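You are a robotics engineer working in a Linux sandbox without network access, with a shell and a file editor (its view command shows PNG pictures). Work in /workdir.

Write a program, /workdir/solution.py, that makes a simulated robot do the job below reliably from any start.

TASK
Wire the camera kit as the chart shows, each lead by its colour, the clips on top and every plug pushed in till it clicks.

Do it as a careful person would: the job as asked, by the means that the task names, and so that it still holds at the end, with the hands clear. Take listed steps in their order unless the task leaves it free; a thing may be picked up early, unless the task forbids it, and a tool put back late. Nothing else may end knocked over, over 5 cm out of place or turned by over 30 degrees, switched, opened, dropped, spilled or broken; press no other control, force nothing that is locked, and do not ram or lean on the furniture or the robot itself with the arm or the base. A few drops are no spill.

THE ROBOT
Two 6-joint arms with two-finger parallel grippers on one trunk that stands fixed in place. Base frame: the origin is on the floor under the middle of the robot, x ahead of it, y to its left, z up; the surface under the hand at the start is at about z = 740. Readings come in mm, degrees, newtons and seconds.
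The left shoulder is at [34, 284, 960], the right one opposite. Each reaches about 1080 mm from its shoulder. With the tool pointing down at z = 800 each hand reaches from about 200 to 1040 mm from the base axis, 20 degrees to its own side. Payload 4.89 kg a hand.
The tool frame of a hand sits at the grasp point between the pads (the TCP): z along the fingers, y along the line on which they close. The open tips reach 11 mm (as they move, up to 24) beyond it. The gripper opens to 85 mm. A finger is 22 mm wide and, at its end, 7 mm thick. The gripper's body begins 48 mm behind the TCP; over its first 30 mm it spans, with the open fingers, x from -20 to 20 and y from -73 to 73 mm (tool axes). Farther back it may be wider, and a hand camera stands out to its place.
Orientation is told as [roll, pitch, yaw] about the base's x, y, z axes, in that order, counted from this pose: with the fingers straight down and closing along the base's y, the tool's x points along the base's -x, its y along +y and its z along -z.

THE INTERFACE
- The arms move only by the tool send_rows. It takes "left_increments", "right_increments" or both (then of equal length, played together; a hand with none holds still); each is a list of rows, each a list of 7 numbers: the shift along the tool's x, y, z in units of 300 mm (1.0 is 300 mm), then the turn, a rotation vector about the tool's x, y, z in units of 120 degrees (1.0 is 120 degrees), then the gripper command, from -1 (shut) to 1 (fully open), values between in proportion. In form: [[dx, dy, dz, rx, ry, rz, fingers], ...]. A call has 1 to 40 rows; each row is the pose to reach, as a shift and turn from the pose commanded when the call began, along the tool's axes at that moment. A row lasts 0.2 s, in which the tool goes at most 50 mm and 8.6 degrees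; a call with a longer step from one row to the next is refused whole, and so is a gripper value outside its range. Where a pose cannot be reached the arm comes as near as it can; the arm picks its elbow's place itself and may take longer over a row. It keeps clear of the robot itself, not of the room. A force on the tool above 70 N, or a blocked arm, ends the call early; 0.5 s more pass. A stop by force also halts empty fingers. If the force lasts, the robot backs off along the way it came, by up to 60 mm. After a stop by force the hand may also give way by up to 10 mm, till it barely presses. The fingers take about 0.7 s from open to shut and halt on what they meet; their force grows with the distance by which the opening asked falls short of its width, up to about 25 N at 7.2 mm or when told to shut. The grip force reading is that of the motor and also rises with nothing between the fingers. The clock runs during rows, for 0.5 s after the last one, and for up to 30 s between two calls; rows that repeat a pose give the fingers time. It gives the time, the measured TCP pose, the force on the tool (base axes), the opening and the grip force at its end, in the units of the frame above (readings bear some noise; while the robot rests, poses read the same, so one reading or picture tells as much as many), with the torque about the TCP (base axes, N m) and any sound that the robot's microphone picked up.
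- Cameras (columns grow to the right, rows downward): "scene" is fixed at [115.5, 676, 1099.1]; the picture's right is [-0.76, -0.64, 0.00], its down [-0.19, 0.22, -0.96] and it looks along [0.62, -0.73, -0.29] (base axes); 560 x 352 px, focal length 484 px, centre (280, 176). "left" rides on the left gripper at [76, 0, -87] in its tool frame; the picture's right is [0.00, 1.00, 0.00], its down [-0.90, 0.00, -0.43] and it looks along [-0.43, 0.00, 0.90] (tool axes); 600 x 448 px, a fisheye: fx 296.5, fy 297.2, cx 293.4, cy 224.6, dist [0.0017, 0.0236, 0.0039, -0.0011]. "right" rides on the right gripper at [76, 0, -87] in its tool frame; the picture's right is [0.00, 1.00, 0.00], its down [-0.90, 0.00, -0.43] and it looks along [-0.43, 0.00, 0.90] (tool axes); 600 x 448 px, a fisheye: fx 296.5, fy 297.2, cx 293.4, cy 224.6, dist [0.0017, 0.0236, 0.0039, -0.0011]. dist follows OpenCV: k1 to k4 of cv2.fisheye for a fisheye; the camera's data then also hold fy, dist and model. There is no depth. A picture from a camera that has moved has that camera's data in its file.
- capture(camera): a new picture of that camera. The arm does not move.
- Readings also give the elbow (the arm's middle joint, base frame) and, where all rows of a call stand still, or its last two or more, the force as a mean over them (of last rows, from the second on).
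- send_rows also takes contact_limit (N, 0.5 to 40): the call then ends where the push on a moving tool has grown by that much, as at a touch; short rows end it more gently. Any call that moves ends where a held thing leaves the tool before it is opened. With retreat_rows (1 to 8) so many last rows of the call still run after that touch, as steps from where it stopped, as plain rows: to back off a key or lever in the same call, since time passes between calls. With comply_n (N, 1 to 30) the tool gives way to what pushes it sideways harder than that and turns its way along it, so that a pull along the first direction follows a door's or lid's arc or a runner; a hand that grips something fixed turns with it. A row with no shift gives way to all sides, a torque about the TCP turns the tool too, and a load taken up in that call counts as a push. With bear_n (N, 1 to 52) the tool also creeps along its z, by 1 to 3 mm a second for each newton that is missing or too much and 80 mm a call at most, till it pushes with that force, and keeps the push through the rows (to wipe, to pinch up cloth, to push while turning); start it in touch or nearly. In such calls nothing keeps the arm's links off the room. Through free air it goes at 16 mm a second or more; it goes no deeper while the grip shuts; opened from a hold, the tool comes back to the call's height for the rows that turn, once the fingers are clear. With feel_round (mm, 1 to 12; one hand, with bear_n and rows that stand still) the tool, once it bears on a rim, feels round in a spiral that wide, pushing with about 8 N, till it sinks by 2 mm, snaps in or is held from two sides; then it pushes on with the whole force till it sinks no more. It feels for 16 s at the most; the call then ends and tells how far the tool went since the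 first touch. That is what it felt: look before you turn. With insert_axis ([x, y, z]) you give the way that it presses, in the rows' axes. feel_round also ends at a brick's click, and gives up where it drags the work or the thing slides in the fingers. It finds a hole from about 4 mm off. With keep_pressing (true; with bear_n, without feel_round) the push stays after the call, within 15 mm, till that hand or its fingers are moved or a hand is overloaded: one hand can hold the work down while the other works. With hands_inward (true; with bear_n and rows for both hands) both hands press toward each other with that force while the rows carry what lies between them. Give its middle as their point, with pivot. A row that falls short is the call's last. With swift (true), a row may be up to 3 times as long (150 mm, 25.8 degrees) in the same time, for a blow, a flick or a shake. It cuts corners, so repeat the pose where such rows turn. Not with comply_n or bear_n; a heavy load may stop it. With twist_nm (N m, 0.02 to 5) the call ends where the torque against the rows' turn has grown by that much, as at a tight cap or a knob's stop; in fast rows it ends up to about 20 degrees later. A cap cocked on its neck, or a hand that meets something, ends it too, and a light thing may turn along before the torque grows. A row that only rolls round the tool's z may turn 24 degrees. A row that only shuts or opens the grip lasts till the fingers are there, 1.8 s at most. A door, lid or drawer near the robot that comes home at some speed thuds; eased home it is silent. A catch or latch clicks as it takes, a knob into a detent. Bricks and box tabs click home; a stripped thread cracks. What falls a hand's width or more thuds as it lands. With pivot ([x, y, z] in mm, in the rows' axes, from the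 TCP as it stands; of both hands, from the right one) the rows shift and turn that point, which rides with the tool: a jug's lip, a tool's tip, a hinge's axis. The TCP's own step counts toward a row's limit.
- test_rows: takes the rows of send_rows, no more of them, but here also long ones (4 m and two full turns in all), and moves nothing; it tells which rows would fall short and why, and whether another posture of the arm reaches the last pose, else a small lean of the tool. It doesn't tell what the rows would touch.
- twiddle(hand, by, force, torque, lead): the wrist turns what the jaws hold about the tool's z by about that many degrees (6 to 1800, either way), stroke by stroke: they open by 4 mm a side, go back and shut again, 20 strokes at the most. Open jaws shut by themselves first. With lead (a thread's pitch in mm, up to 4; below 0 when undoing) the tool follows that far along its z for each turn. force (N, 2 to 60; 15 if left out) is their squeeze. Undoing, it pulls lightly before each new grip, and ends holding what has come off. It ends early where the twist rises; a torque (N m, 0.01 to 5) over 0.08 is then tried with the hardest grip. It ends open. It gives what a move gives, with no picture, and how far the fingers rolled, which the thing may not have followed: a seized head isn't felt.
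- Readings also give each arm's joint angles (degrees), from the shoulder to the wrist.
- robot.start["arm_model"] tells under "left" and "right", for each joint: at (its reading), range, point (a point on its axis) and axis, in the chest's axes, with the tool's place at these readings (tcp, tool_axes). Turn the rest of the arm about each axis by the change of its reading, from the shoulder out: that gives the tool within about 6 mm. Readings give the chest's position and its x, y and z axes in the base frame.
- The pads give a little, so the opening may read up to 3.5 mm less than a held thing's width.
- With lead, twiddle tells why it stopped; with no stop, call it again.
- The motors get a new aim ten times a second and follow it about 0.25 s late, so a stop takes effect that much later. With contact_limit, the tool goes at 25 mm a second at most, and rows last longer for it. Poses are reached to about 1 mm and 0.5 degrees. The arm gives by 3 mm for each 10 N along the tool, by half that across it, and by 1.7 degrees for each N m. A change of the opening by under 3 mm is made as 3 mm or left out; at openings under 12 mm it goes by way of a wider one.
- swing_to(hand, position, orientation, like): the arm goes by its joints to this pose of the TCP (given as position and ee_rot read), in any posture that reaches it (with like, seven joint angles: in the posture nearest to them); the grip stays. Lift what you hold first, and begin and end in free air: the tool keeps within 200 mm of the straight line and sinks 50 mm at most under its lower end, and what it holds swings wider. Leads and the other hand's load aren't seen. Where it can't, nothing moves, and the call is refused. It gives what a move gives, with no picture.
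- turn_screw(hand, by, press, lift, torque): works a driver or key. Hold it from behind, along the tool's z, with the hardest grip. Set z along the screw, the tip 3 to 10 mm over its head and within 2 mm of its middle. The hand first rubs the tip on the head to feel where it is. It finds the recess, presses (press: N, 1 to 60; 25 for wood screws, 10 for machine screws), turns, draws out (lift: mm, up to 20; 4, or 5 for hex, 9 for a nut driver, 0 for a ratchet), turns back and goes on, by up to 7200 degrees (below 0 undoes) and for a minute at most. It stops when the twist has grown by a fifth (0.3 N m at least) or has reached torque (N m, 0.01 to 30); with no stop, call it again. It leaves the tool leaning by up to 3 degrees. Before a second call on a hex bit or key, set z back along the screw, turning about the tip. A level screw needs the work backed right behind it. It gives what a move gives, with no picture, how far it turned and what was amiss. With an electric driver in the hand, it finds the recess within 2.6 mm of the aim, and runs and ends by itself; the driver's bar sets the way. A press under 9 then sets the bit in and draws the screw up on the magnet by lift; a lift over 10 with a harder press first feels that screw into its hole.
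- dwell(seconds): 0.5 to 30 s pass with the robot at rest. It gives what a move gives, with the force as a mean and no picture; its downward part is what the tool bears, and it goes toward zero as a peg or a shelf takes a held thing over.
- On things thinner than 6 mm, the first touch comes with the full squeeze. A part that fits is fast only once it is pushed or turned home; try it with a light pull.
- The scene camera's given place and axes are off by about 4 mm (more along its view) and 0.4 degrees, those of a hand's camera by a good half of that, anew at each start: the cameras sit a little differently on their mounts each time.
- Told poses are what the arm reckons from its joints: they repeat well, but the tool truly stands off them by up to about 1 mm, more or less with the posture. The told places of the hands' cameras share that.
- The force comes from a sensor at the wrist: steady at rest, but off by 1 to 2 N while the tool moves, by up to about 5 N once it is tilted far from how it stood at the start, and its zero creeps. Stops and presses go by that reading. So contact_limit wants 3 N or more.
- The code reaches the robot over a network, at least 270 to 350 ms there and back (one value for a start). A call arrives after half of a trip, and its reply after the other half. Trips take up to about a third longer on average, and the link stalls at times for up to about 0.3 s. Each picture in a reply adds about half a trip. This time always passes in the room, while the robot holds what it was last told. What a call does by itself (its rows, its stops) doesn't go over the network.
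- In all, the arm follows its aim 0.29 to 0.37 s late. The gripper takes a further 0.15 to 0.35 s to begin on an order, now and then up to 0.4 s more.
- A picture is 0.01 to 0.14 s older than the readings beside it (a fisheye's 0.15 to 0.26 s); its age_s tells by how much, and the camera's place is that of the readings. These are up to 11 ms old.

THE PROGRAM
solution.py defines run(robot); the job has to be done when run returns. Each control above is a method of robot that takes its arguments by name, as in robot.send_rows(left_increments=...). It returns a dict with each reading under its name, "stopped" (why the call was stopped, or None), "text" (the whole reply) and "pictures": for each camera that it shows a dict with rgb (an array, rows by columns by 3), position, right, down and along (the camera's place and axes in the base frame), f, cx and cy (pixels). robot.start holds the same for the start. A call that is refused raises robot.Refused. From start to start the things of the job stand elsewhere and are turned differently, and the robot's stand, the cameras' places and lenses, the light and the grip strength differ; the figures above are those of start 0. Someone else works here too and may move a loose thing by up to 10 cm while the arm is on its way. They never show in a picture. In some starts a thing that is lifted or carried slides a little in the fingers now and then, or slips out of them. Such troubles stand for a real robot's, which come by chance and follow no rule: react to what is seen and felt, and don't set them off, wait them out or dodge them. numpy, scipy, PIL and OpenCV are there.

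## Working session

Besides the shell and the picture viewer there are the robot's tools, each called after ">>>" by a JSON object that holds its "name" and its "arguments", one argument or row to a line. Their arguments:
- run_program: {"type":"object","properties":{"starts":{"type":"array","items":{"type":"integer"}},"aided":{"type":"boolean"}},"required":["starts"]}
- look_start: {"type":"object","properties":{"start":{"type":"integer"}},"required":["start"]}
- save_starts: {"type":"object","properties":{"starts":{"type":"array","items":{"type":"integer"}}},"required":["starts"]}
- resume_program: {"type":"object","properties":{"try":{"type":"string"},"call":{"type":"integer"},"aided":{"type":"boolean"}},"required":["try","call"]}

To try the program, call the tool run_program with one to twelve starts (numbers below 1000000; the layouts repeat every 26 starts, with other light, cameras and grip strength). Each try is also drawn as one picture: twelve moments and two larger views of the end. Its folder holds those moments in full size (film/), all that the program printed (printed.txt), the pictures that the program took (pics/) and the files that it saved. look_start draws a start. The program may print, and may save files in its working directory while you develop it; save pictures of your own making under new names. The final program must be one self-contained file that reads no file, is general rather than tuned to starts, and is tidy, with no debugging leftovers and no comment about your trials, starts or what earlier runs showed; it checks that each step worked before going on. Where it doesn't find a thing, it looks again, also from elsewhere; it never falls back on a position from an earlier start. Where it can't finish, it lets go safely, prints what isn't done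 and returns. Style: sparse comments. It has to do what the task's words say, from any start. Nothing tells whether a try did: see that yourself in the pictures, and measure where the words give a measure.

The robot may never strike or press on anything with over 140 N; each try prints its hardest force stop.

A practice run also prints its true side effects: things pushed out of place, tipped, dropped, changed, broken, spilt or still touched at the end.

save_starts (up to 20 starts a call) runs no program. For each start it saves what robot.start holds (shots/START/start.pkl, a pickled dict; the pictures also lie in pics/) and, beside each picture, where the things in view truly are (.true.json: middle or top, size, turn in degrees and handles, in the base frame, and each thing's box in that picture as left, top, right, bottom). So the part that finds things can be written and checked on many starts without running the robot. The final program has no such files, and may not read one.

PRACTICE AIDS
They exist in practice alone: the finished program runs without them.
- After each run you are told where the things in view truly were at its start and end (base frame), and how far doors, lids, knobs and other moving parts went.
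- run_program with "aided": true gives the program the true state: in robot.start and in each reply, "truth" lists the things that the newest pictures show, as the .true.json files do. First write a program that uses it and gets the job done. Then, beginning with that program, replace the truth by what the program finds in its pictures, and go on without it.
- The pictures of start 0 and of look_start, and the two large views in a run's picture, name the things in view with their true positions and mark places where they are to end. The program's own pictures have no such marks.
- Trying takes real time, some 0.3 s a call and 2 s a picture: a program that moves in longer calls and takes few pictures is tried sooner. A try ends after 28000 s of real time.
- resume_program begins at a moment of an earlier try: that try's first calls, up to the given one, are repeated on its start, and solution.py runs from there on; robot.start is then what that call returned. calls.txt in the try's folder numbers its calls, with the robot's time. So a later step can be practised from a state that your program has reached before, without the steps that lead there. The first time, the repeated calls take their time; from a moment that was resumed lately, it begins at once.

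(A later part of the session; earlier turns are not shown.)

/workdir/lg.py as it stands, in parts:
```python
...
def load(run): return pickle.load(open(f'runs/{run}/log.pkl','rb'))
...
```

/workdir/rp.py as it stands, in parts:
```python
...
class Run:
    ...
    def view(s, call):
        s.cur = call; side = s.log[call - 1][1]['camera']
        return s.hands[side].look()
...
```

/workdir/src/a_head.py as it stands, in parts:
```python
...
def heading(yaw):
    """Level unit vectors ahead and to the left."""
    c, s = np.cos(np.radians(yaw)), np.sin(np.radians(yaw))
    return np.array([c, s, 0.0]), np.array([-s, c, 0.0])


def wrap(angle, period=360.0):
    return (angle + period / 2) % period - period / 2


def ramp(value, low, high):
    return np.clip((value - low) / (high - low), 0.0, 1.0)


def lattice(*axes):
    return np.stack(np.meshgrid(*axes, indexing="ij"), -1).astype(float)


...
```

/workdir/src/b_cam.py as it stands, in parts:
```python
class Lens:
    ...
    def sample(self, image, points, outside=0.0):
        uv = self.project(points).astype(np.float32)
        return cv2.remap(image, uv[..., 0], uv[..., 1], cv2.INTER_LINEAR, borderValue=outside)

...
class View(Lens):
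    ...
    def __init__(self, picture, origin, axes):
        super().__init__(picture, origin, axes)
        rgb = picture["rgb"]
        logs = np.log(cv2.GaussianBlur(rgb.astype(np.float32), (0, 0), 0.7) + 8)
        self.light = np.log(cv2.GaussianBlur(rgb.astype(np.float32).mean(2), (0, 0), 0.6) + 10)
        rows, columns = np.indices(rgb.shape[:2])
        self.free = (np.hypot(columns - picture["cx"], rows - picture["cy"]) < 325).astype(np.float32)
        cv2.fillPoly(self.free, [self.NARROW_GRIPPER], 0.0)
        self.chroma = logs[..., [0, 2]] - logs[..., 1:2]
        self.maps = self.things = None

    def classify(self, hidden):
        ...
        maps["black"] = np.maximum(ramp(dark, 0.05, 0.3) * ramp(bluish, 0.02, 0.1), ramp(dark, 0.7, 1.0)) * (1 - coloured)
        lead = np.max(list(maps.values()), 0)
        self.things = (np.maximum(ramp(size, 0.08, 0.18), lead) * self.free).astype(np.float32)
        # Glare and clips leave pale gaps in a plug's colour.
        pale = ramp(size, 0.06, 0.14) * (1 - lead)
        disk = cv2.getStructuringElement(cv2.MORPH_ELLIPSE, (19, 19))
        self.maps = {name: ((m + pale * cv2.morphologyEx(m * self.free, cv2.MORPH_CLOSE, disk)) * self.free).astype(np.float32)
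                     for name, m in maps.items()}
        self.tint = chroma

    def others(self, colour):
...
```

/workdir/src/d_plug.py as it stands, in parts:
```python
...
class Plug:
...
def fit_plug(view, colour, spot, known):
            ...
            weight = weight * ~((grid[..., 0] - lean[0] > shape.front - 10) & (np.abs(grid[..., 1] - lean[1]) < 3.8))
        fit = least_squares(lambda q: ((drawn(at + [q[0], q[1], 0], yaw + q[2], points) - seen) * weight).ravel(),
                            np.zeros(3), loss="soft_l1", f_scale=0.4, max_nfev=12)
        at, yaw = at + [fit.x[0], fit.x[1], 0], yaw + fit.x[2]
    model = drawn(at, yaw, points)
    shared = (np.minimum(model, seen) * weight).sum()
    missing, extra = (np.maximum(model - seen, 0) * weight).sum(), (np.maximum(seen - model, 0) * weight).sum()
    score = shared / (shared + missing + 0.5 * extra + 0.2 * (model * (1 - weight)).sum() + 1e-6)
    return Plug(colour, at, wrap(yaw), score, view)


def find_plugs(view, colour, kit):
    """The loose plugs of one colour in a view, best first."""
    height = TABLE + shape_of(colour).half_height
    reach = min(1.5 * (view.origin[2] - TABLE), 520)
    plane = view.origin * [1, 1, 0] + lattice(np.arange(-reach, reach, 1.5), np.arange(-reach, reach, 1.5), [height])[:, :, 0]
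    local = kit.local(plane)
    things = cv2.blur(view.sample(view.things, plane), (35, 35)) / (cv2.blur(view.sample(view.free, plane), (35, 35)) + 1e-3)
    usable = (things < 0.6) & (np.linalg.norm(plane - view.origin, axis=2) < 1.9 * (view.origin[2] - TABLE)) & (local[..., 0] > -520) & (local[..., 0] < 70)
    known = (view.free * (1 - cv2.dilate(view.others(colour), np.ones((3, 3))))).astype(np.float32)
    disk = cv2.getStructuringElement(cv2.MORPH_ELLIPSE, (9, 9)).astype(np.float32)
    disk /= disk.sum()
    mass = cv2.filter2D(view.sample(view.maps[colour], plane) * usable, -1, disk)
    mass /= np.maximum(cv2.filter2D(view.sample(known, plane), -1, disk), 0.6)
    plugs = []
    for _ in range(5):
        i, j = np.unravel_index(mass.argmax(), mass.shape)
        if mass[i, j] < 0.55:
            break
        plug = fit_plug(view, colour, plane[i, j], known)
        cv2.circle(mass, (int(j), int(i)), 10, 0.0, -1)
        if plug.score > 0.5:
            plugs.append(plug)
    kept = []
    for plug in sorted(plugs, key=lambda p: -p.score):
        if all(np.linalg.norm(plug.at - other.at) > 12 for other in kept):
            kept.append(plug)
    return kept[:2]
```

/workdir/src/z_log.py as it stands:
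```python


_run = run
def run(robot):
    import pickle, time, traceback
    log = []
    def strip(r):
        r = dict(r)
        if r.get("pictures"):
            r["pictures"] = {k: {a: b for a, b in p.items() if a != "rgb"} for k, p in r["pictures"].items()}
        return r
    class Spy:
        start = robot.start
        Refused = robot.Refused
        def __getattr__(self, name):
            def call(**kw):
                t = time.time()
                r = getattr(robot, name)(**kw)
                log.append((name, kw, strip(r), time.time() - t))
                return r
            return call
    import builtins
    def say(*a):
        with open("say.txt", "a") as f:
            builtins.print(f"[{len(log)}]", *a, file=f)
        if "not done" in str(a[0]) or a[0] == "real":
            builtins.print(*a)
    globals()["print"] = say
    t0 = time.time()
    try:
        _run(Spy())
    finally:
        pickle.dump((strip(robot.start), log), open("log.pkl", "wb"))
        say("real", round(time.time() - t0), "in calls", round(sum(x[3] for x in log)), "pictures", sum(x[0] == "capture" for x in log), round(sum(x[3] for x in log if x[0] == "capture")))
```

View /workdir/v/s.png

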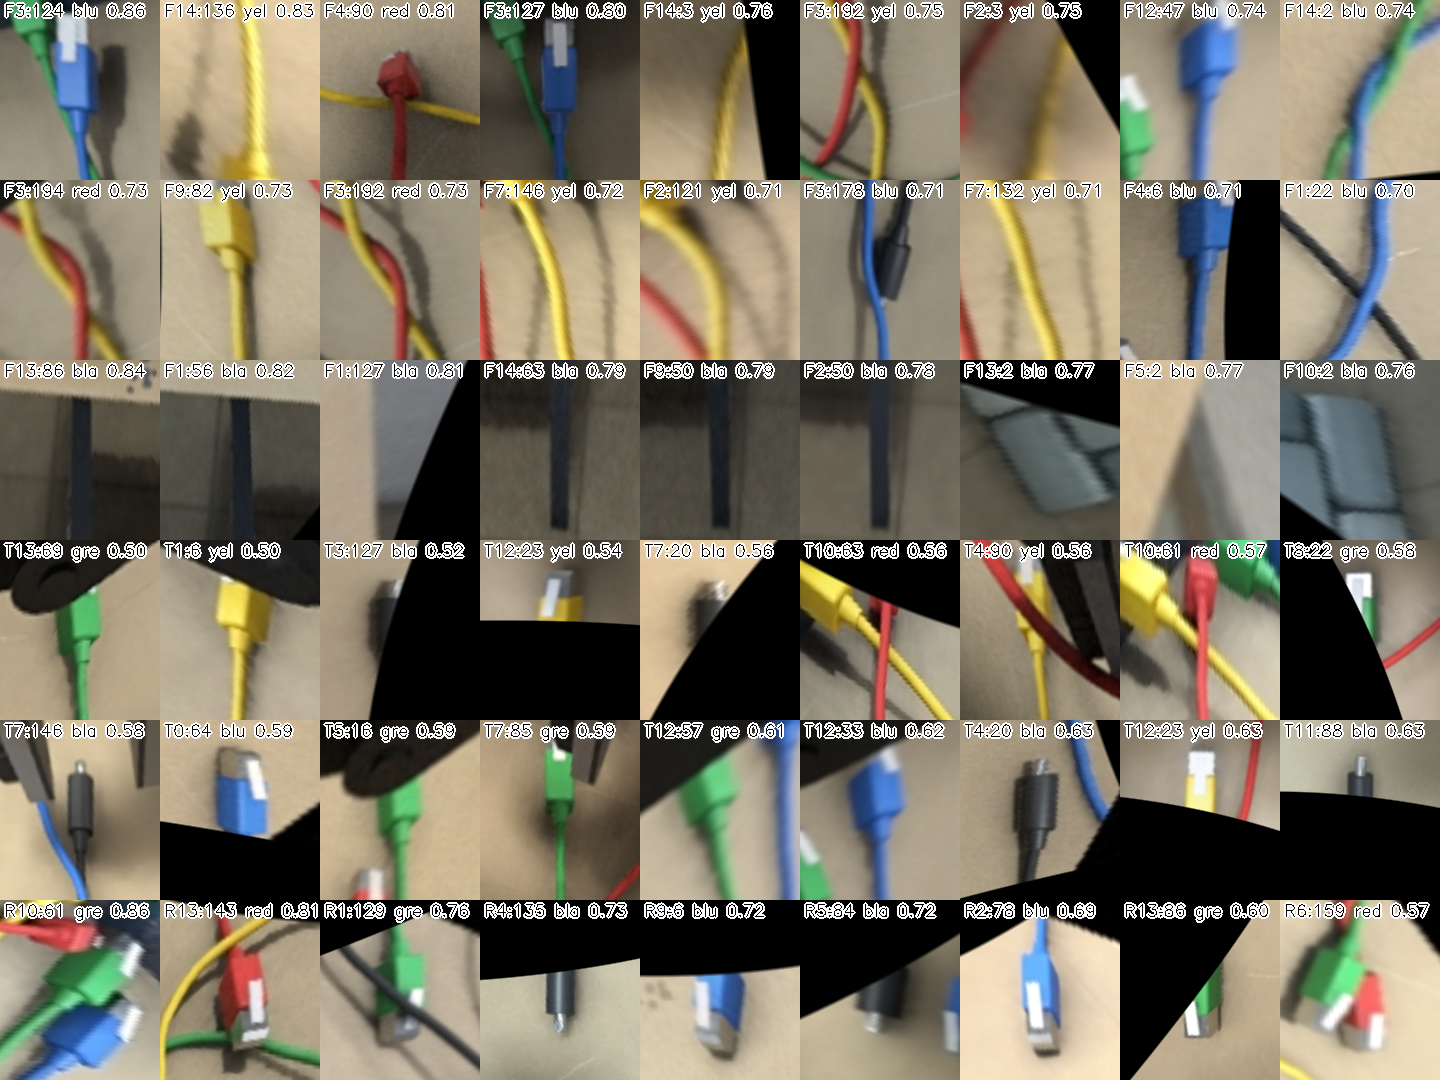

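```bash
cd /workdir && python3 - <<'EOF'
s=open('src/b_cam.py').read()
s=s.replace('''        self.free = (np.hypot(columns - picture["cx"], rows - picture["cy"]) < 325).astype(np.float32)
        cv2.fillPoly(self.free, [self.NARROW_GRIPPER], 0.0)
''','''        self.open = (np.hypot(columns - picture["cx"], rows - picture["cy"]) < 325).astype(np.float32)
        cv2.fillPoly(self.open, [self.NARROW_GRIPPER], 0.0)
        self.free = self.open.copy()
''')
s=s.replace("self.maps = self.things = None","self.maps = self.unmasked = self.things = self.white = None")
s=s.replace("        self.tint = chroma\n","""        self.unmasked = {name: m.astype(np.float32) for name, m in maps.items()}
        self.white = (ramp(bluish, 0.03, 0.12) * ramp(size, 0.6, 0.45) * ramp(dark, 0.7, 0.35)).astype(np.float32)
""")
open('src/b_cam.py','w').write(s)
s=open('src/d_plug.py').read()
s=s.replace('''    return Plug(colour, at, wrap(yaw), score, view)
''','''    nose = at + lattice(np.arange(shape.front + 2, shape.tip), [-2, -1, 0, 1, 2], [2.0 * shape.keyed])[:, :, 0] @ np.array([*heading(yaw), UP])
    p = Plug(colour, at, wrap(yaw), score, view)
    p.white = float(view.sample(view.white, nose).mean())
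    p.own = float(view.sample(view.maps[colour], nose).mean())
    p.known = float(view.sample(known, nose).mean())
    p.rise = float(view.sample(view.light, nose).max() - np.median(view.sample(view.light, at + lattice([-4, 0, 4], [-3, 0, 3], [0])[:, :, 0] @ np.array([*heading(yaw), UP]))))
    return p
''')
s=s.replace("1.9 * (view.origin[2] - TABLE)","1.7 * (view.origin[2] - TABLE)")
open('src/d_plug.py','w').write(s)
EOF
python3 ev.py 009 010 && cat > ev4.py <<'EOF'
import pickle, numpy as np
rows = pickle.load(open('/workdir/v/ev.pkl', 'rb'))
for col in ('red', 'yellow', 'green', 'blue', 'black'):
    R = [r for r in rows if r['col'] == col and r['score'] > 0.62]
    for tag, L in (('tp', [r for r in R if isinstance(r['err'], tuple) and abs(r['err'][2]) < 25]), ('fp', [r for r in R if r['err'] is None])):
        print(col, tag, len(L), *[(k, np.percentile([r['extra'][k] for r in L], [2, 10, 50, 90, 98]).round(2).tolist()) for k in ('white', 'own', 'rise')])
EOF
python3 ev4.py
```

```text
1800 204
red tp 159 ('white', [0.4, 0.64, 0.94, 1.0, 1.0]) ('own', [0.0, 0.0, 0.01, 0.08, 0.14]) ('rise', [0.17, 0.38, 0.53, 0.74, 0.92])
red fp 31 ('white', [0.0, 0.0, 0.0, 0.04, 0.13]) ('own', [0.0, 0.0, 0.0, 0.34, 0.66]) ('rise', [-4.88, -0.0, 0.22, 0.91, 1.0])
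yellow tp 198 ('white', [0.0, 0.49, 0.93, 1.0, 1.0]) ('own', [0.0, 0.0, 0.0, 0.12, 0.24]) ('rise', [0.03, 0.12, 0.28, 0.51, 0.72])
yellow fp 58 ('white', [0.0, 0.0, 0.0, 0.03, 0.12]) ('own', [0.0, 0.0, 0.0, 0.48, 1.0]) ('rise', [-5.07, -4.64, 0.14, 0.53, 0.73])
green tp 269 ('white', [0.44, 0.74, 0.99, 1.0, 1.0]) ('own', [0.0, 0.0, 0.01, 0.1, 0.2]) ('rise', [-0.05, 0.37, 0.52, 0.72, 0.99])
green fp 18 ('white', [0.0, 0.0, 0.0, 0.16, 0.37]) ('own', [0.0, 0.0, 0.0, 0.2, 0.5]) ('rise', [-0.03, -0.01, 0.26, 0.59, 0.74])
blue tp 256 ('white', [0.82, 0.9, 0.98, 1.0, 1.0]) ('own', [0.0, 0.01, 0.12, 0.31, 0.48]) ('rise', [0.19, 0.28, 0.41, 0.63, 1.0])
blue fp 30 ('white', [0.0, 0.0, 0.02, 0.29, 0.87]) ('own', [0.0, 0.0, 0.0, 0.54, 0.99]) ('rise', [-4.84, -0.62, 0.26, 0.74, 0.99])
black tp 222 ('white', [0.31, 0.65, 0.85, 0.97, 0.99]) ('own', [0.0, 0.03, 0.13, 0.45, 0.57]) ('rise', [0.47, 0.63, 0.86, 1.28, 1.43])
black fp 39 ('white', [0.01, 0.02, 1.0, 1.0, 1.0]) ('own', [0.0, 0.29, 0.66, 0.97, 1.0]) ('rise', [-1.16, -0.04, 0.05, 0.29, 0.41])
```

```bash
cd /workdir && ls -la . src && cat build.sh && cat src/a_head.py src/b_cam.py
```

```text
.:
total 128
drwxr-xr-x  9 agent agent 4096 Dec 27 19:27 .
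drwxr-xr-x 22 root  root  4096 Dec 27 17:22 ..
drwxr-xr-x  2 agent agent 4096 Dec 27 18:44 __pycache__
-rw-r--r--  1 agent agent 1673 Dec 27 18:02 base.py
-rwxr-xr-x  1 agent agent  167 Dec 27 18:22 build.sh
-rw-r--r--  1 agent agent 3022 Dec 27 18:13 cal.py
-rw-r--r--  1 agent agent  338 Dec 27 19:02 crop.py
-rw-r--r--  1 agent agent  821 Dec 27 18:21 dbg.py
-rw-r--r--  1 agent agent  689 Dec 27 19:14 ds.py
-rw-r--r--  1 agent agent 2099 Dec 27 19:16 ev.py
-rw-r--r--  1 agent agent  971 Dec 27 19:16 ev2.py
-rw-r--r--  1 agent agent 1043 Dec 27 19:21 ev3.py
-rw-r--r--  1 agent agent  503 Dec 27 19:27 ev4.py
-rw-r--r--  1 agent agent 2093 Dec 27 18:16 geo.py
-rw-r--r--  1 agent agent 1364 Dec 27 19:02 inhand.py
-rw-r--r--  1 agent agent 1161 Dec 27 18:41 lg.py
-rw-r--r--  1 agent agent 3127 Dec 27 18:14 lib.py
-rw-r--r--  1 agent agent  579 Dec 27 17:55 mont.py
drwxr-xr-x  2 agent agent 4096 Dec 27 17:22 pics
-rw-r--r--  1 agent agent 2096 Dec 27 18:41 rp.py
drwxr-xr-x 27 agent agent 4096 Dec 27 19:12 runs
drwxr-xr-x 28 agent agent 4096 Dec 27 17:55 shots
-rw-r--r--  1 agent agent  772 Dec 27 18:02 show.py
-rw-r--r--  1 agent agent 2255 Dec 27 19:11 solution.py
drwxr-xr-x  2 agent agent 4096 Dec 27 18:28 src
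drwxr-xr-x  3 agent agent 4096 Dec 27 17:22 start0
-rw-r--r--  1 agent agent 1918 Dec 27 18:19 t1.py
-rw-r--r--  1 agent agent  820 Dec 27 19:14 t2.py
-rw-r--r--  1 agent agent 4504 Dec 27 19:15 t3.py
-rw-r--r--  1 agent agent 1126 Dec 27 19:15 t4.py
drwxr-xr-x  2 agent agent 4096 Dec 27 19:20 v

src:
total 64
drwxr-xr-x 2 agent agent  4096 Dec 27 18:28 .
drwxr-xr-x 9 agent agent  4096 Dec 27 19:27 ..
-rw-r--r-- 1 agent agent  2096 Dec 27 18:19 a_head.py
-rw-r--r-- 1 agent agent  6554 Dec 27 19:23 b_cam.py
-rw-r--r-- 1 agent agent  5019 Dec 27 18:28 c_kit.py
-rw-r--r-- 1 agent agent  6006 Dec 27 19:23 d_plug.py
-rw-r--r-- 1 agent agent  4793 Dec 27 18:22 e_hand.py
-rw-r--r-- 1 agent agent 13882 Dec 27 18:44 f_job.py
-rw-r--r-- 1 agent agent  1175 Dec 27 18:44 z_log.py
#!/bin/bash
cd /workdir; cat src/[a-y]_*.py > solution.py; [ "$1" = final ] || cat src/z_log.py >> solution.py; python3 -m py_compile solution.py && wc -l solution.py
"""Wires the camera kit: five leads, each from its device to the switch, as on the chart.

Units are mm and degrees. Heights in the part models count from the table.
"""
from dataclasses import dataclass

import cv2
import numpy as np
from scipy.ndimage import map_coordinates
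from scipy.optimize import least_squares
from scipy.spatial.transform import Rotation

CHART = {
    "red": ("DOOR", "port 1"),
    "yellow": ("YARD", "port 2"),
    "green": ("TILL", "port 4"),
    "blue": ("UPLINK", "RECORDER"),
    "black": ("DC IN", "SUPPLY"),
}

# The kit's front, counted to the left from the switch's port 1.
SOCKETS = {"DOOR": 294.0, "YARD": 190.0, "TILL": 86.0, "port 1": 0.0, "port 2": -29.0, "port 4": -87.0,
           "UPLINK": -116.3, "DC IN": -152.5, "RECORDER": -250.0, "SUPPLY": -437.5}
# Right end, left end, depth, and the front's lightness and blueness against the table.
CASES = [(252, 336, 84, 0.0, 0.25), (148, 232, 84, 0.0, 0.25), (44, 128, 84, 0.0, 0.25),
         (-172, 20.5, 90, -0.9, 0.9), (-363, -196, 110, -1.2, 0.25), (-481, -393, 110, -0.3, 0.35)]
CASE_HEIGHT = 50.0
DOME_TOP = 100.0
SOCKET_HEIGHT = 26.0

TABLE = 740.0
TIP = 24.3
NARROW = 22.0
HOVER = 125.0
CAMERA_AT = np.array([76.0, 0.0, -87.0])
CAMERA_AXES = np.array([[0.0, 1.0, 0.0], [-0.9026, 0.0, -0.4305], [-0.4305, 0.0, 0.9026]])
UP = np.array([0.0, 0.0, 1.0])


def orientation(roll=0.0, pitch=0.0, yaw=0.0):
    return Rotation.from_euler("xyz", [roll, pitch, yaw], degrees=True).as_matrix() @ np.diag([-1.0, 1.0, -1.0])


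def heading(yaw):
    """Level unit vectors ahead and to the left."""
    c, s = np.cos(np.radians(yaw)), np.sin(np.radians(yaw))
    return np.array([c, s, 0.0]), np.array([-s, c, 0.0])


def wrap(angle, period=360.0):
    return (angle + period / 2) % period - period / 2


def ramp(value, low, high):
    return np.clip((value - low) / (high - low), 0.0, 1.0)


def lattice(*axes):
    return np.stack(np.meshgrid(*axes, indexing="ij"), -1).astype(float)


def pixels(image, uv, order=1):
    return map_coordinates(image, [uv[..., 1], uv[..., 0]], order=order, mode="nearest")


class Lens:
    """A fisheye camera at a pose."""

    def __init__(self, picture, origin, axes):
        self.picture, self.origin, self.axes = picture, origin, axes

    def project(self, points):
        p = self.picture
        q = (points - self.origin) @ self.axes.T
        radius = np.hypot(q[..., 0], q[..., 1]) + 1e-9
        angle = np.arctan2(radius, q[..., 2])
        scale = angle * np.polyval([*p["dist"][::-1], 1.0], angle ** 2) / radius
        return np.stack([p["f"] * q[..., 0] * scale + p["cx"], p["fy"] * q[..., 1] * scale + p["cy"]], -1)

    def sample(self, image, points, outside=0.0):
        uv = self.project(points).astype(np.float32)
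        return cv2.remap(image, uv[..., 0], uv[..., 1], cv2.INTER_LINEAR, borderValue=outside)

    def outline(self, points):
        return cv2.convexHull(np.clip(self.project(points), -2000, 2000).round().astype(np.int32).reshape(-1, 2))


# Edges of an open pad in the tool frame, y from its face: ends, way to the brighter side, samples.
PAD_EDGES = [((-10.9, 0, -19), (-10.9, 0, 3), (-1, 0, 0), 8), ((-5, 0, 10.8), (6, 0, 10.8), (0, 0, 1), 5),
             ((11, 2.1, -21), (11, 2.1, 6), (0, 1, 0), 8), ((11, 7.4, -21), (11, 7.4, -2), (0, -1, 0), 6),
             ((11, 3.4, -25.6), (11, 6.1, -25.6), (0, 0, 1), 4), ((10.5, 0.5, 9.6), (10.5, 1.3, 9.6), (0, 0, 1), 3)]


def locate_camera(picture, opening):
    """The camera's place in the tool frame from the open pads' edges, and how well they match (0 to 1)."""
    points, bright, along = [], [], []
    for mirror in ([1, 1, 1], [1, -1, 1]):
        for start, end, way, count in PAD_EDGES:
            points += list((np.linspace(start, end, count) + [0, opening / 2, 0]) * mirror)
            bright += [np.multiply(way, mirror)] * count
            along += [np.subtract(end, start) * mirror] * count
    points = np.array(points)
    lens = Lens(picture, CAMERA_AT, CAMERA_AXES)
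    uv = lens.project(points)
    normal = (lens.project(points + 0.01 * np.array(along)) - uv)[:, ::-1] * [-1, 1]
    normal *= np.sign(((lens.project(points + 0.1 * np.array(bright)) - uv) * normal).sum(1))[:, None]
    normal /= np.linalg.norm(normal, axis=1, keepdims=True)

    grey = cv2.GaussianBlur(picture["rgb"].astype(np.float32).mean(2), (0, 0), 0.8)
    light = np.log(grey + 15)
    span = np.arange(-8, 8.1, 0.5)
    shifts = lattice(span, span, span).reshape(-1, 1, 3)
    uv = lens.project(points - shifts)
    score = np.clip(pixels(light, uv + 1.3 * normal) - pixels(light, uv - 1.3 * normal), -0.3, 0.3).mean(1) / 0.3
    shift = shifts[score.argmax(), 0]

    steps = np.arange(-2.5, 2.51, 0.1)
    across = lens.project(points - shift)[:, None] + steps[:, None] * normal[:, None]
    rise = pixels(grey, across + 0.7 * normal[:, None], 3) - pixels(grey, across - 0.7 * normal[:, None], 3)
    edges = across[np.arange(len(points)), rise.argmax(1)]
    clear = rise.max(1) > 3
    fit = least_squares(lambda s: ((lens.project(points - s) - edges) * normal).sum(1) * clear,
                        shift, loss="soft_l1", f_scale=0.3)
    return CAMERA_AT + fit.x, score.max()


class View(Lens):
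    """A hand camera's picture, with maps of how much each pixel looks like each lead."""

    # Direction of each colour from the table's, in log(R/G) and log(B/G), and how far it has to lie.
    HUES = {"red": (12, 0.14, 0.34), "yellow": (-92, 0.08, 0.18), "green": (-158, 0.14, 0.34), "blue": (135, 0.38, 0.56)}
    NARROW_GRIPPER = np.array([(243, 236), (344, 236), (372, 284), (440, 300), (530, 448), (57, 448), (147, 300), (215, 284)])

    def __init__(self, picture, origin, axes):
        super().__init__(picture, origin, axes)
        rgb = picture["rgb"]
        logs = np.log(cv2.GaussianBlur(rgb.astype(np.float32), (0, 0), 0.7) + 8)
        self.light = np.log(cv2.GaussianBlur(rgb.astype(np.float32).mean(2), (0, 0), 0.6) + 10)
        rows, columns = np.indices(rgb.shape[:2])
        self.open = (np.hypot(columns - picture["cx"], rows - picture["cy"]) < 325).astype(np.float32)
        cv2.fillPoly(self.open, [self.NARROW_GRIPPER], 0.0)
        self.free = self.open.copy()
        self.chroma = logs[..., [0, 2]] - logs[..., 1:2]
        self.maps = self.unmasked = self.things = self.white = None

    def classify(self, hidden):
        """Works out the colour maps; hidden lists point sets whose outlines aren't table."""
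        for points in hidden:
            cv2.fillConvexPoly(self.free, self.outline(points), 0.0)
        free = self.free > 0
        if free.sum() < 1000:
            free = np.ones_like(free)
        chroma = self.chroma - np.median(self.chroma[free], axis=0)
        plain = (free & (np.linalg.norm(chroma, axis=2) < 0.09)).astype(np.float32)
        weight = cv2.GaussianBlur(plain, (0, 0), 12) + 1e-3
        chroma -= cv2.GaussianBlur(chroma * plain[..., None], (0, 0), 12) / weight[..., None]
        weight = cv2.GaussianBlur(plain, (0, 0), 7) + 1e-4
        dark = (cv2.GaussianBlur(self.light * plain, (0, 0), 7) + 1e-4 * np.median(self.light[free])) / weight - self.light

        size = np.linalg.norm(chroma, axis=2)
        hue = np.degrees(np.arctan2(chroma[..., 1], chroma[..., 0]))
        maps = {}
        for name, (way, low, high) in self.HUES.items():
            strength = size * ramp(np.abs(wrap(hue - way)), 40, 25)
            peak = np.clip(cv2.dilate(strength, np.ones((5, 5))), 1e-3, 0.7)
            maps[name] = ramp(strength / peak, 0.25, 0.6) * ramp(peak, low, high)
        coloured = cv2.dilate(np.max(list(maps.values()), 0), np.ones((5, 5)))
        bluish = (chroma[..., 1] - chroma[..., 0]) / np.sqrt(2)
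        maps["black"] = np.maximum(ramp(dark, 0.05, 0.3) * ramp(bluish, 0.02, 0.1), ramp(dark, 0.7, 1.0)) * (1 - coloured)
        lead = np.max(list(maps.values()), 0)
        self.things = (np.maximum(ramp(size, 0.08, 0.18), lead) * self.free).astype(np.float32)
        # Glare and clips leave pale gaps in a plug's colour.
        pale = ramp(size, 0.06, 0.14) * (1 - lead)
        disk = cv2.getStructuringElement(cv2.MORPH_ELLIPSE, (19, 19))
        self.maps = {name: ((m + pale * cv2.morphologyEx(m * self.free, cv2.MORPH_CLOSE, disk)) * self.free).astype(np.float32)
                     for name, m in maps.items()}
        self.unmasked = {name: m.astype(np.float32) for name, m in maps.items()}
        self.white = (ramp(bluish, 0.03, 0.12) * ramp(size, 0.6, 0.45) * ramp(dark, 0.7, 0.35)).astype(np.float32)

    def others(self, colour):
        return np.max([m for name, m in self.maps.items() if name != colour], 0)
```

```bash
cd /workdir && cat src/c_kit.py src/d_plug.py
```

```text
@dataclass(eq=False)
class Kit:
    """The row of devices: the foot of the front under port 1, and the way into the sockets."""
    origin: np.ndarray
    yaw: float

    def place(self, local):
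        return self.origin + np.asarray(local, float) @ np.array([*heading(self.yaw), UP])

    def local(self, points):
        return (points - self.origin) @ np.array([*heading(self.yaw), UP]).T

    def socket(self, name):
        return self.place([0.0, SOCKETS[name], SOCKET_HEIGHT])

    def solids(self, plugged):
        """Boxes (low corner, high corner) in the kit's axes round the cases, domes and seated plugs."""
        boxes = [([0, right, 0], [depth, left, CASE_HEIGHT]) for right, left, depth, _, _ in CASES]
        for right, left, depth, _, _ in CASES[:3]:
            boxes.append(([4, right + 4, CASE_HEIGHT], [depth, left - 4, 66]))
            boxes.append(([11, right + 11, CASE_HEIGHT], [depth, left - 11, DOME_TOP]))
        boxes += [([-42, SOCKETS[name] - 7, SOCKET_HEIGHT - 7], [0, SOCKETS[name] + 7, SOCKET_HEIGHT + 9]) for name in plugged]
        return np.array(boxes, float)

    def hidden(self, plugged):
        """Point sets round what hides the table."""
        sets = []
        for low, high in self.solids(plugged):
            for right in np.arange(low[1] - 2, high[1] + 2, 45):
                sets.append(self.place(lattice([low[0] - 2, high[0] + 2], [right, min(right + 46, high[1] + 2)], [low[2], high[2] + 2])))
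        for right in np.arange(-700, 600, 50):
            sets.append(self.place(lattice([90, 200, 400, 1000], [right, right + 52], [0, 60])))
        return sets


def find_kit(views):
    """Matches the row's fronts, first by their colours along the foot, then by their edges."""
    step = 2.0
    plane = lattice(np.arange(560, 1080, step), np.arange(-900, 900, step), [TABLE])[:, :, 0]
    ahead, left = np.arange(-24, 24, step), np.arange(-500, 356, step)
    pattern = np.zeros((len(ahead), len(left), 2), np.float32)
    for right_end, left_end, _, light, blue in CASES:
        pattern[np.ix_(ahead > 1, (left > right_end) & (left < left_end))] = light, 2 * blue
    pattern -= pattern.mean((0, 1))

    looks = [np.dstack([v.light, 2 * (v.chroma[..., 1] - v.chroma[..., 0])]) for v in views]
    total, weight = 0.0, 1e-9
    for view, look in zip(views, looks):
        seen = view.sample(view.free, plane) > 0.99
        flat = view.sample(look, plane)
        near = (seen / np.linalg.norm(plane - view.origin, axis=2) ** 12 * 1e32)[..., None]
        total, weight = total + near * (flat - np.median(flat[seen], axis=0)), weight + near
    match = cv2.matchTemplate((total / weight).astype(np.float32), pattern, cv2.TM_CCOEFF_NORMED)
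    i, j = np.unravel_index(np.nanargmax(match), match.shape)
    if match[i, j] < 0.6:
        return None
    rough = plane[i, j] - [ahead[0], left[0], 0]

    inside, outside = [], []
    for right_end, left_end, _, _, _ in CASES:
        for y in np.arange(right_end + 5, left_end - 4, 6):
            inside += [(0, y, 4)]
            outside += [(-2, y, 0)]
        for z in (5, 9, 13):
            inside += [(0, right_end + 2, z), (0, left_end - 2, z)]
            outside += [(0, right_end - 2, z), (0, left_end + 2, z)]

    def contrast(kit):
        score = 0.0
        for view, look in zip(views, looks):
            a, b = kit.place([inside]), kit.place([outside])
            near = np.abs(a[..., 1] - view.origin[1]) < 330
            change = np.linalg.norm(view.sample(look, a) - view.sample(look, b), axis=-1)
            score += (np.minimum(change, 1.5) * view.sample(view.free, a) * near).sum()
        return score

    kit = Kit(rough, 0.0)
    for size in (2.0, 0.5):
        span = size * np.arange(-3, 4)
        kit = max((Kit(kit.origin + [x, y, 0], kit.yaw + turn / 5) for x in span for y in span for turn in span[1:-1]), key=contrast)
    return kit


def find_socket(view, kit, name, expected, reach=6.0):
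    """Where the socket's dark mouth is, and its contrast (0 to 1); the height is taken as expected."""
    ahead, left = heading(kit.yaw)
    if name in CHART["black"]:
        angles = np.linspace(0, 2 * np.pi, 24, endpoint=False)
        outward = np.outer(np.cos(angles), left) + np.outer(np.sin(angles), UP)
        rim = 3.0 * outward
    else:
        rim, outward = [], []
        for side in (1, -1):
            rim += [t * left + side * 4.4 * UP for t in np.linspace(-5, 5, 8)]
            rim += [side * 6.2 * left + t * UP for t in np.linspace(-3.3, 3.3, 6)]
            outward += [side * UP] * 8 + [side * left] * 6
    gap = 0.55 * np.array(outward)
    span = np.arange(-reach, reach + 0.1, 0.2)
    spots = expected + lattice(span, span).reshape(-1, 1, 2) @ np.array([ahead, left])
    step = pixels(view.light, view.project(spots + rim + gap)) - pixels(view.light, view.project(spots + rim - gap))
    score = np.clip(step, -0.4, 0.4).mean(1) / 0.4
    return spots[score > 0.97 * score.max(), 0].mean(0) if score.max() > 0 else expected, score.max()


@dataclass(eq=False)
class Shape:
    """A plug along its axis, from the point that the fingers take."""
    rear: float
    front: float
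    tip: float
    half_width: float
    half_height: float
    keyed: bool

    def sections(self):
        """Level slices of the coloured parts: rear, front, half width, height."""
        h = self.half_height
        if self.keyed:
            body = [(self.rear, self.front, self.half_width, z) for z in np.linspace(0.7, 2 * h - 0.7, 4)]
        else:
            body = [(self.rear, self.front, h * np.cos(a), h + h * np.sin(a)) for a in np.radians([-60, -30, 0, 30, 60])]
        return body + [(self.rear - 5, self.rear + 3, 3.7, h), (self.rear - 10, self.rear, 3.0, h), (self.rear - 22, self.rear, 2.2, h)]


RJ45 = Shape(rear=-10.0, front=16.0, tip=28.5, half_width=7.0, half_height=6.0, keyed=True)
BARREL = Shape(rear=-11.0, front=17.0, tip=26.0, half_width=6.5, half_height=6.5, keyed=False)


def shape_of(colour):
    return BARREL if colour == "black" else RJ45


@dataclass(eq=False)
class Plug:
    colour: str
    at: np.ndarray
    yaw: float
    score: float
    view: View


def silhouette(shape, spot, yaw, points, eye):
    """Signed distance of points on a level plane from the plug's outline as seen from the eye."""
    ahead, left = heading(yaw)
    offset = points - spot
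    lean = (spot - eye) / (eye[2] - spot[2])
    along, across = offset @ ahead, offset @ left
    distance = np.inf
    for rear, front, half, height in shape.sections():
        shift = lean * (TABLE + height - spot[2])
        a = np.abs(along - shift @ ahead - (rear + front) / 2) - (front - rear) / 2 + 1.5
        b = np.abs(across - shift @ left) - half + 1.5
        distance = np.minimum(distance, np.hypot(np.maximum(a, 0), np.maximum(b, 0)) + np.minimum(np.maximum(a, b), 0) - 1.5)
    return distance


def fit_plug(view, colour, spot, known):
    """Fits the plug's outline to the colour map near a spot; known weighs the pixels that tell."""
    shape = shape_of(colour)
    blur = max(0.5, np.linalg.norm(spot - view.origin) / 330)

    def drawn(at, yaw, points):
        return 1 / (1 + np.exp(np.clip(silhouette(shape, at, yaw, points, view.origin) / blur * 2, -30, 30)))

    def patch(at, yaw, size):
        ahead, left = heading(yaw)
        grid = lattice(np.arange(-30 - size, 27 + size), np.arange(-13 - size, 14 + size))
        return grid, at + grid @ np.array([ahead, left])

    best = (-np.inf,)
    for yaw in range(-180, 180, 12):
        _, points = patch(spot, yaw, 12)
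        model = drawn(spot, yaw, patch(spot, yaw, 0)[1]).astype(np.float32)
        signed = (2 * view.sample(view.maps[colour], points) - 0.8) * view.sample(known, points)
        match = cv2.matchTemplate(signed, model - 0.25, cv2.TM_CCORR)
        i, j = np.unravel_index(match.argmax(), match.shape)
        best = max(best, (match[i, j], yaw, tuple(points[i + 30, j + 13])))
    yaw, at = float(best[1]), np.array(best[2])

    for _ in range(2):
        grid, points = patch(at, yaw, 0)
        seen, weight = view.sample(view.maps[colour], points), view.sample(known, points)
        if shape.keyed:
            lean = (at - view.origin) / (view.origin[2] - at[2]) * 7 @ np.array(heading(yaw)).T
            weight = weight * ~((grid[..., 0] - lean[0] > shape.front - 10) & (np.abs(grid[..., 1] - lean[1]) < 3.8))
        fit = least_squares(lambda q: ((drawn(at + [q[0], q[1], 0], yaw + q[2], points) - seen) * weight).ravel(),
                            np.zeros(3), loss="soft_l1", f_scale=0.4, max_nfev=12)
        at, yaw = at + [fit.x[0], fit.x[1], 0], yaw + fit.x[2]
    model = drawn(at, yaw, points)
    shared = (np.minimum(model, seen) * weight).sum()
    missing, extra = (np.maximum(model - seen, 0) * weight).sum(), (np.maximum(seen - model, 0) * weight).sum()
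    score = shared / (shared + missing + 0.5 * extra + 0.2 * (model * (1 - weight)).sum() + 1e-6)
    nose = at + lattice(np.arange(shape.front + 2, shape.tip), [-2, -1, 0, 1, 2], [2.0 * shape.keyed])[:, :, 0] @ np.array([*heading(yaw), UP])
    p = Plug(colour, at, wrap(yaw), score, view)
    p.white = float(view.sample(view.white, nose).mean())
    p.own = float(view.sample(view.maps[colour], nose).mean())
    p.known = float(view.sample(known, nose).mean())
    p.rise = float(view.sample(view.light, nose).max() - np.median(view.sample(view.light, at + lattice([-4, 0, 4], [-3, 0, 3], [0])[:, :, 0] @ np.array([*heading(yaw), UP]))))
    return p


def find_plugs(view, colour, kit):
    """The loose plugs of one colour in a view, best first."""
    height = TABLE + shape_of(colour).half_height
    reach = min(1.5 * (view.origin[2] - TABLE), 520)
    plane = view.origin * [1, 1, 0] + lattice(np.arange(-reach, reach, 1.5), np.arange(-reach, reach, 1.5), [height])[:, :, 0]
    local = kit.local(plane)
    things = cv2.blur(view.sample(view.things, plane), (35, 35)) / (cv2.blur(view.sample(view.free, plane), (35, 35)) + 1e-3)
    usable = (things < 0.6) & (np.linalg.norm(plane - view.origin, axis=2) < 1.7 * (view.origin[2] - TABLE)) & (local[..., 0] > -520) & (local[..., 0] < 70)
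    known = (view.free * (1 - cv2.dilate(view.others(colour), np.ones((3, 3))))).astype(np.float32)
    disk = cv2.getStructuringElement(cv2.MORPH_ELLIPSE, (9, 9)).astype(np.float32)
    disk /= disk.sum()
    mass = cv2.filter2D(view.sample(view.maps[colour], plane) * usable, -1, disk)
    mass /= np.maximum(cv2.filter2D(view.sample(known, plane), -1, disk), 0.6)
    plugs = []
    for _ in range(5):
        i, j = np.unravel_index(mass.argmax(), mass.shape)
        if mass[i, j] < 0.55:
            break
        plug = fit_plug(view, colour, plane[i, j], known)
        cv2.circle(mass, (int(j), int(i)), 10, 0.0, -1)
        if plug.score > 0.5:
            plugs.append(plug)
    kept = []
    for plug in sorted(plugs, key=lambda p: -p.score):
        if all(np.linalg.norm(plug.at - other.at) > 12 for other in kept):
            kept.append(plug)
    return kept[:2]
```

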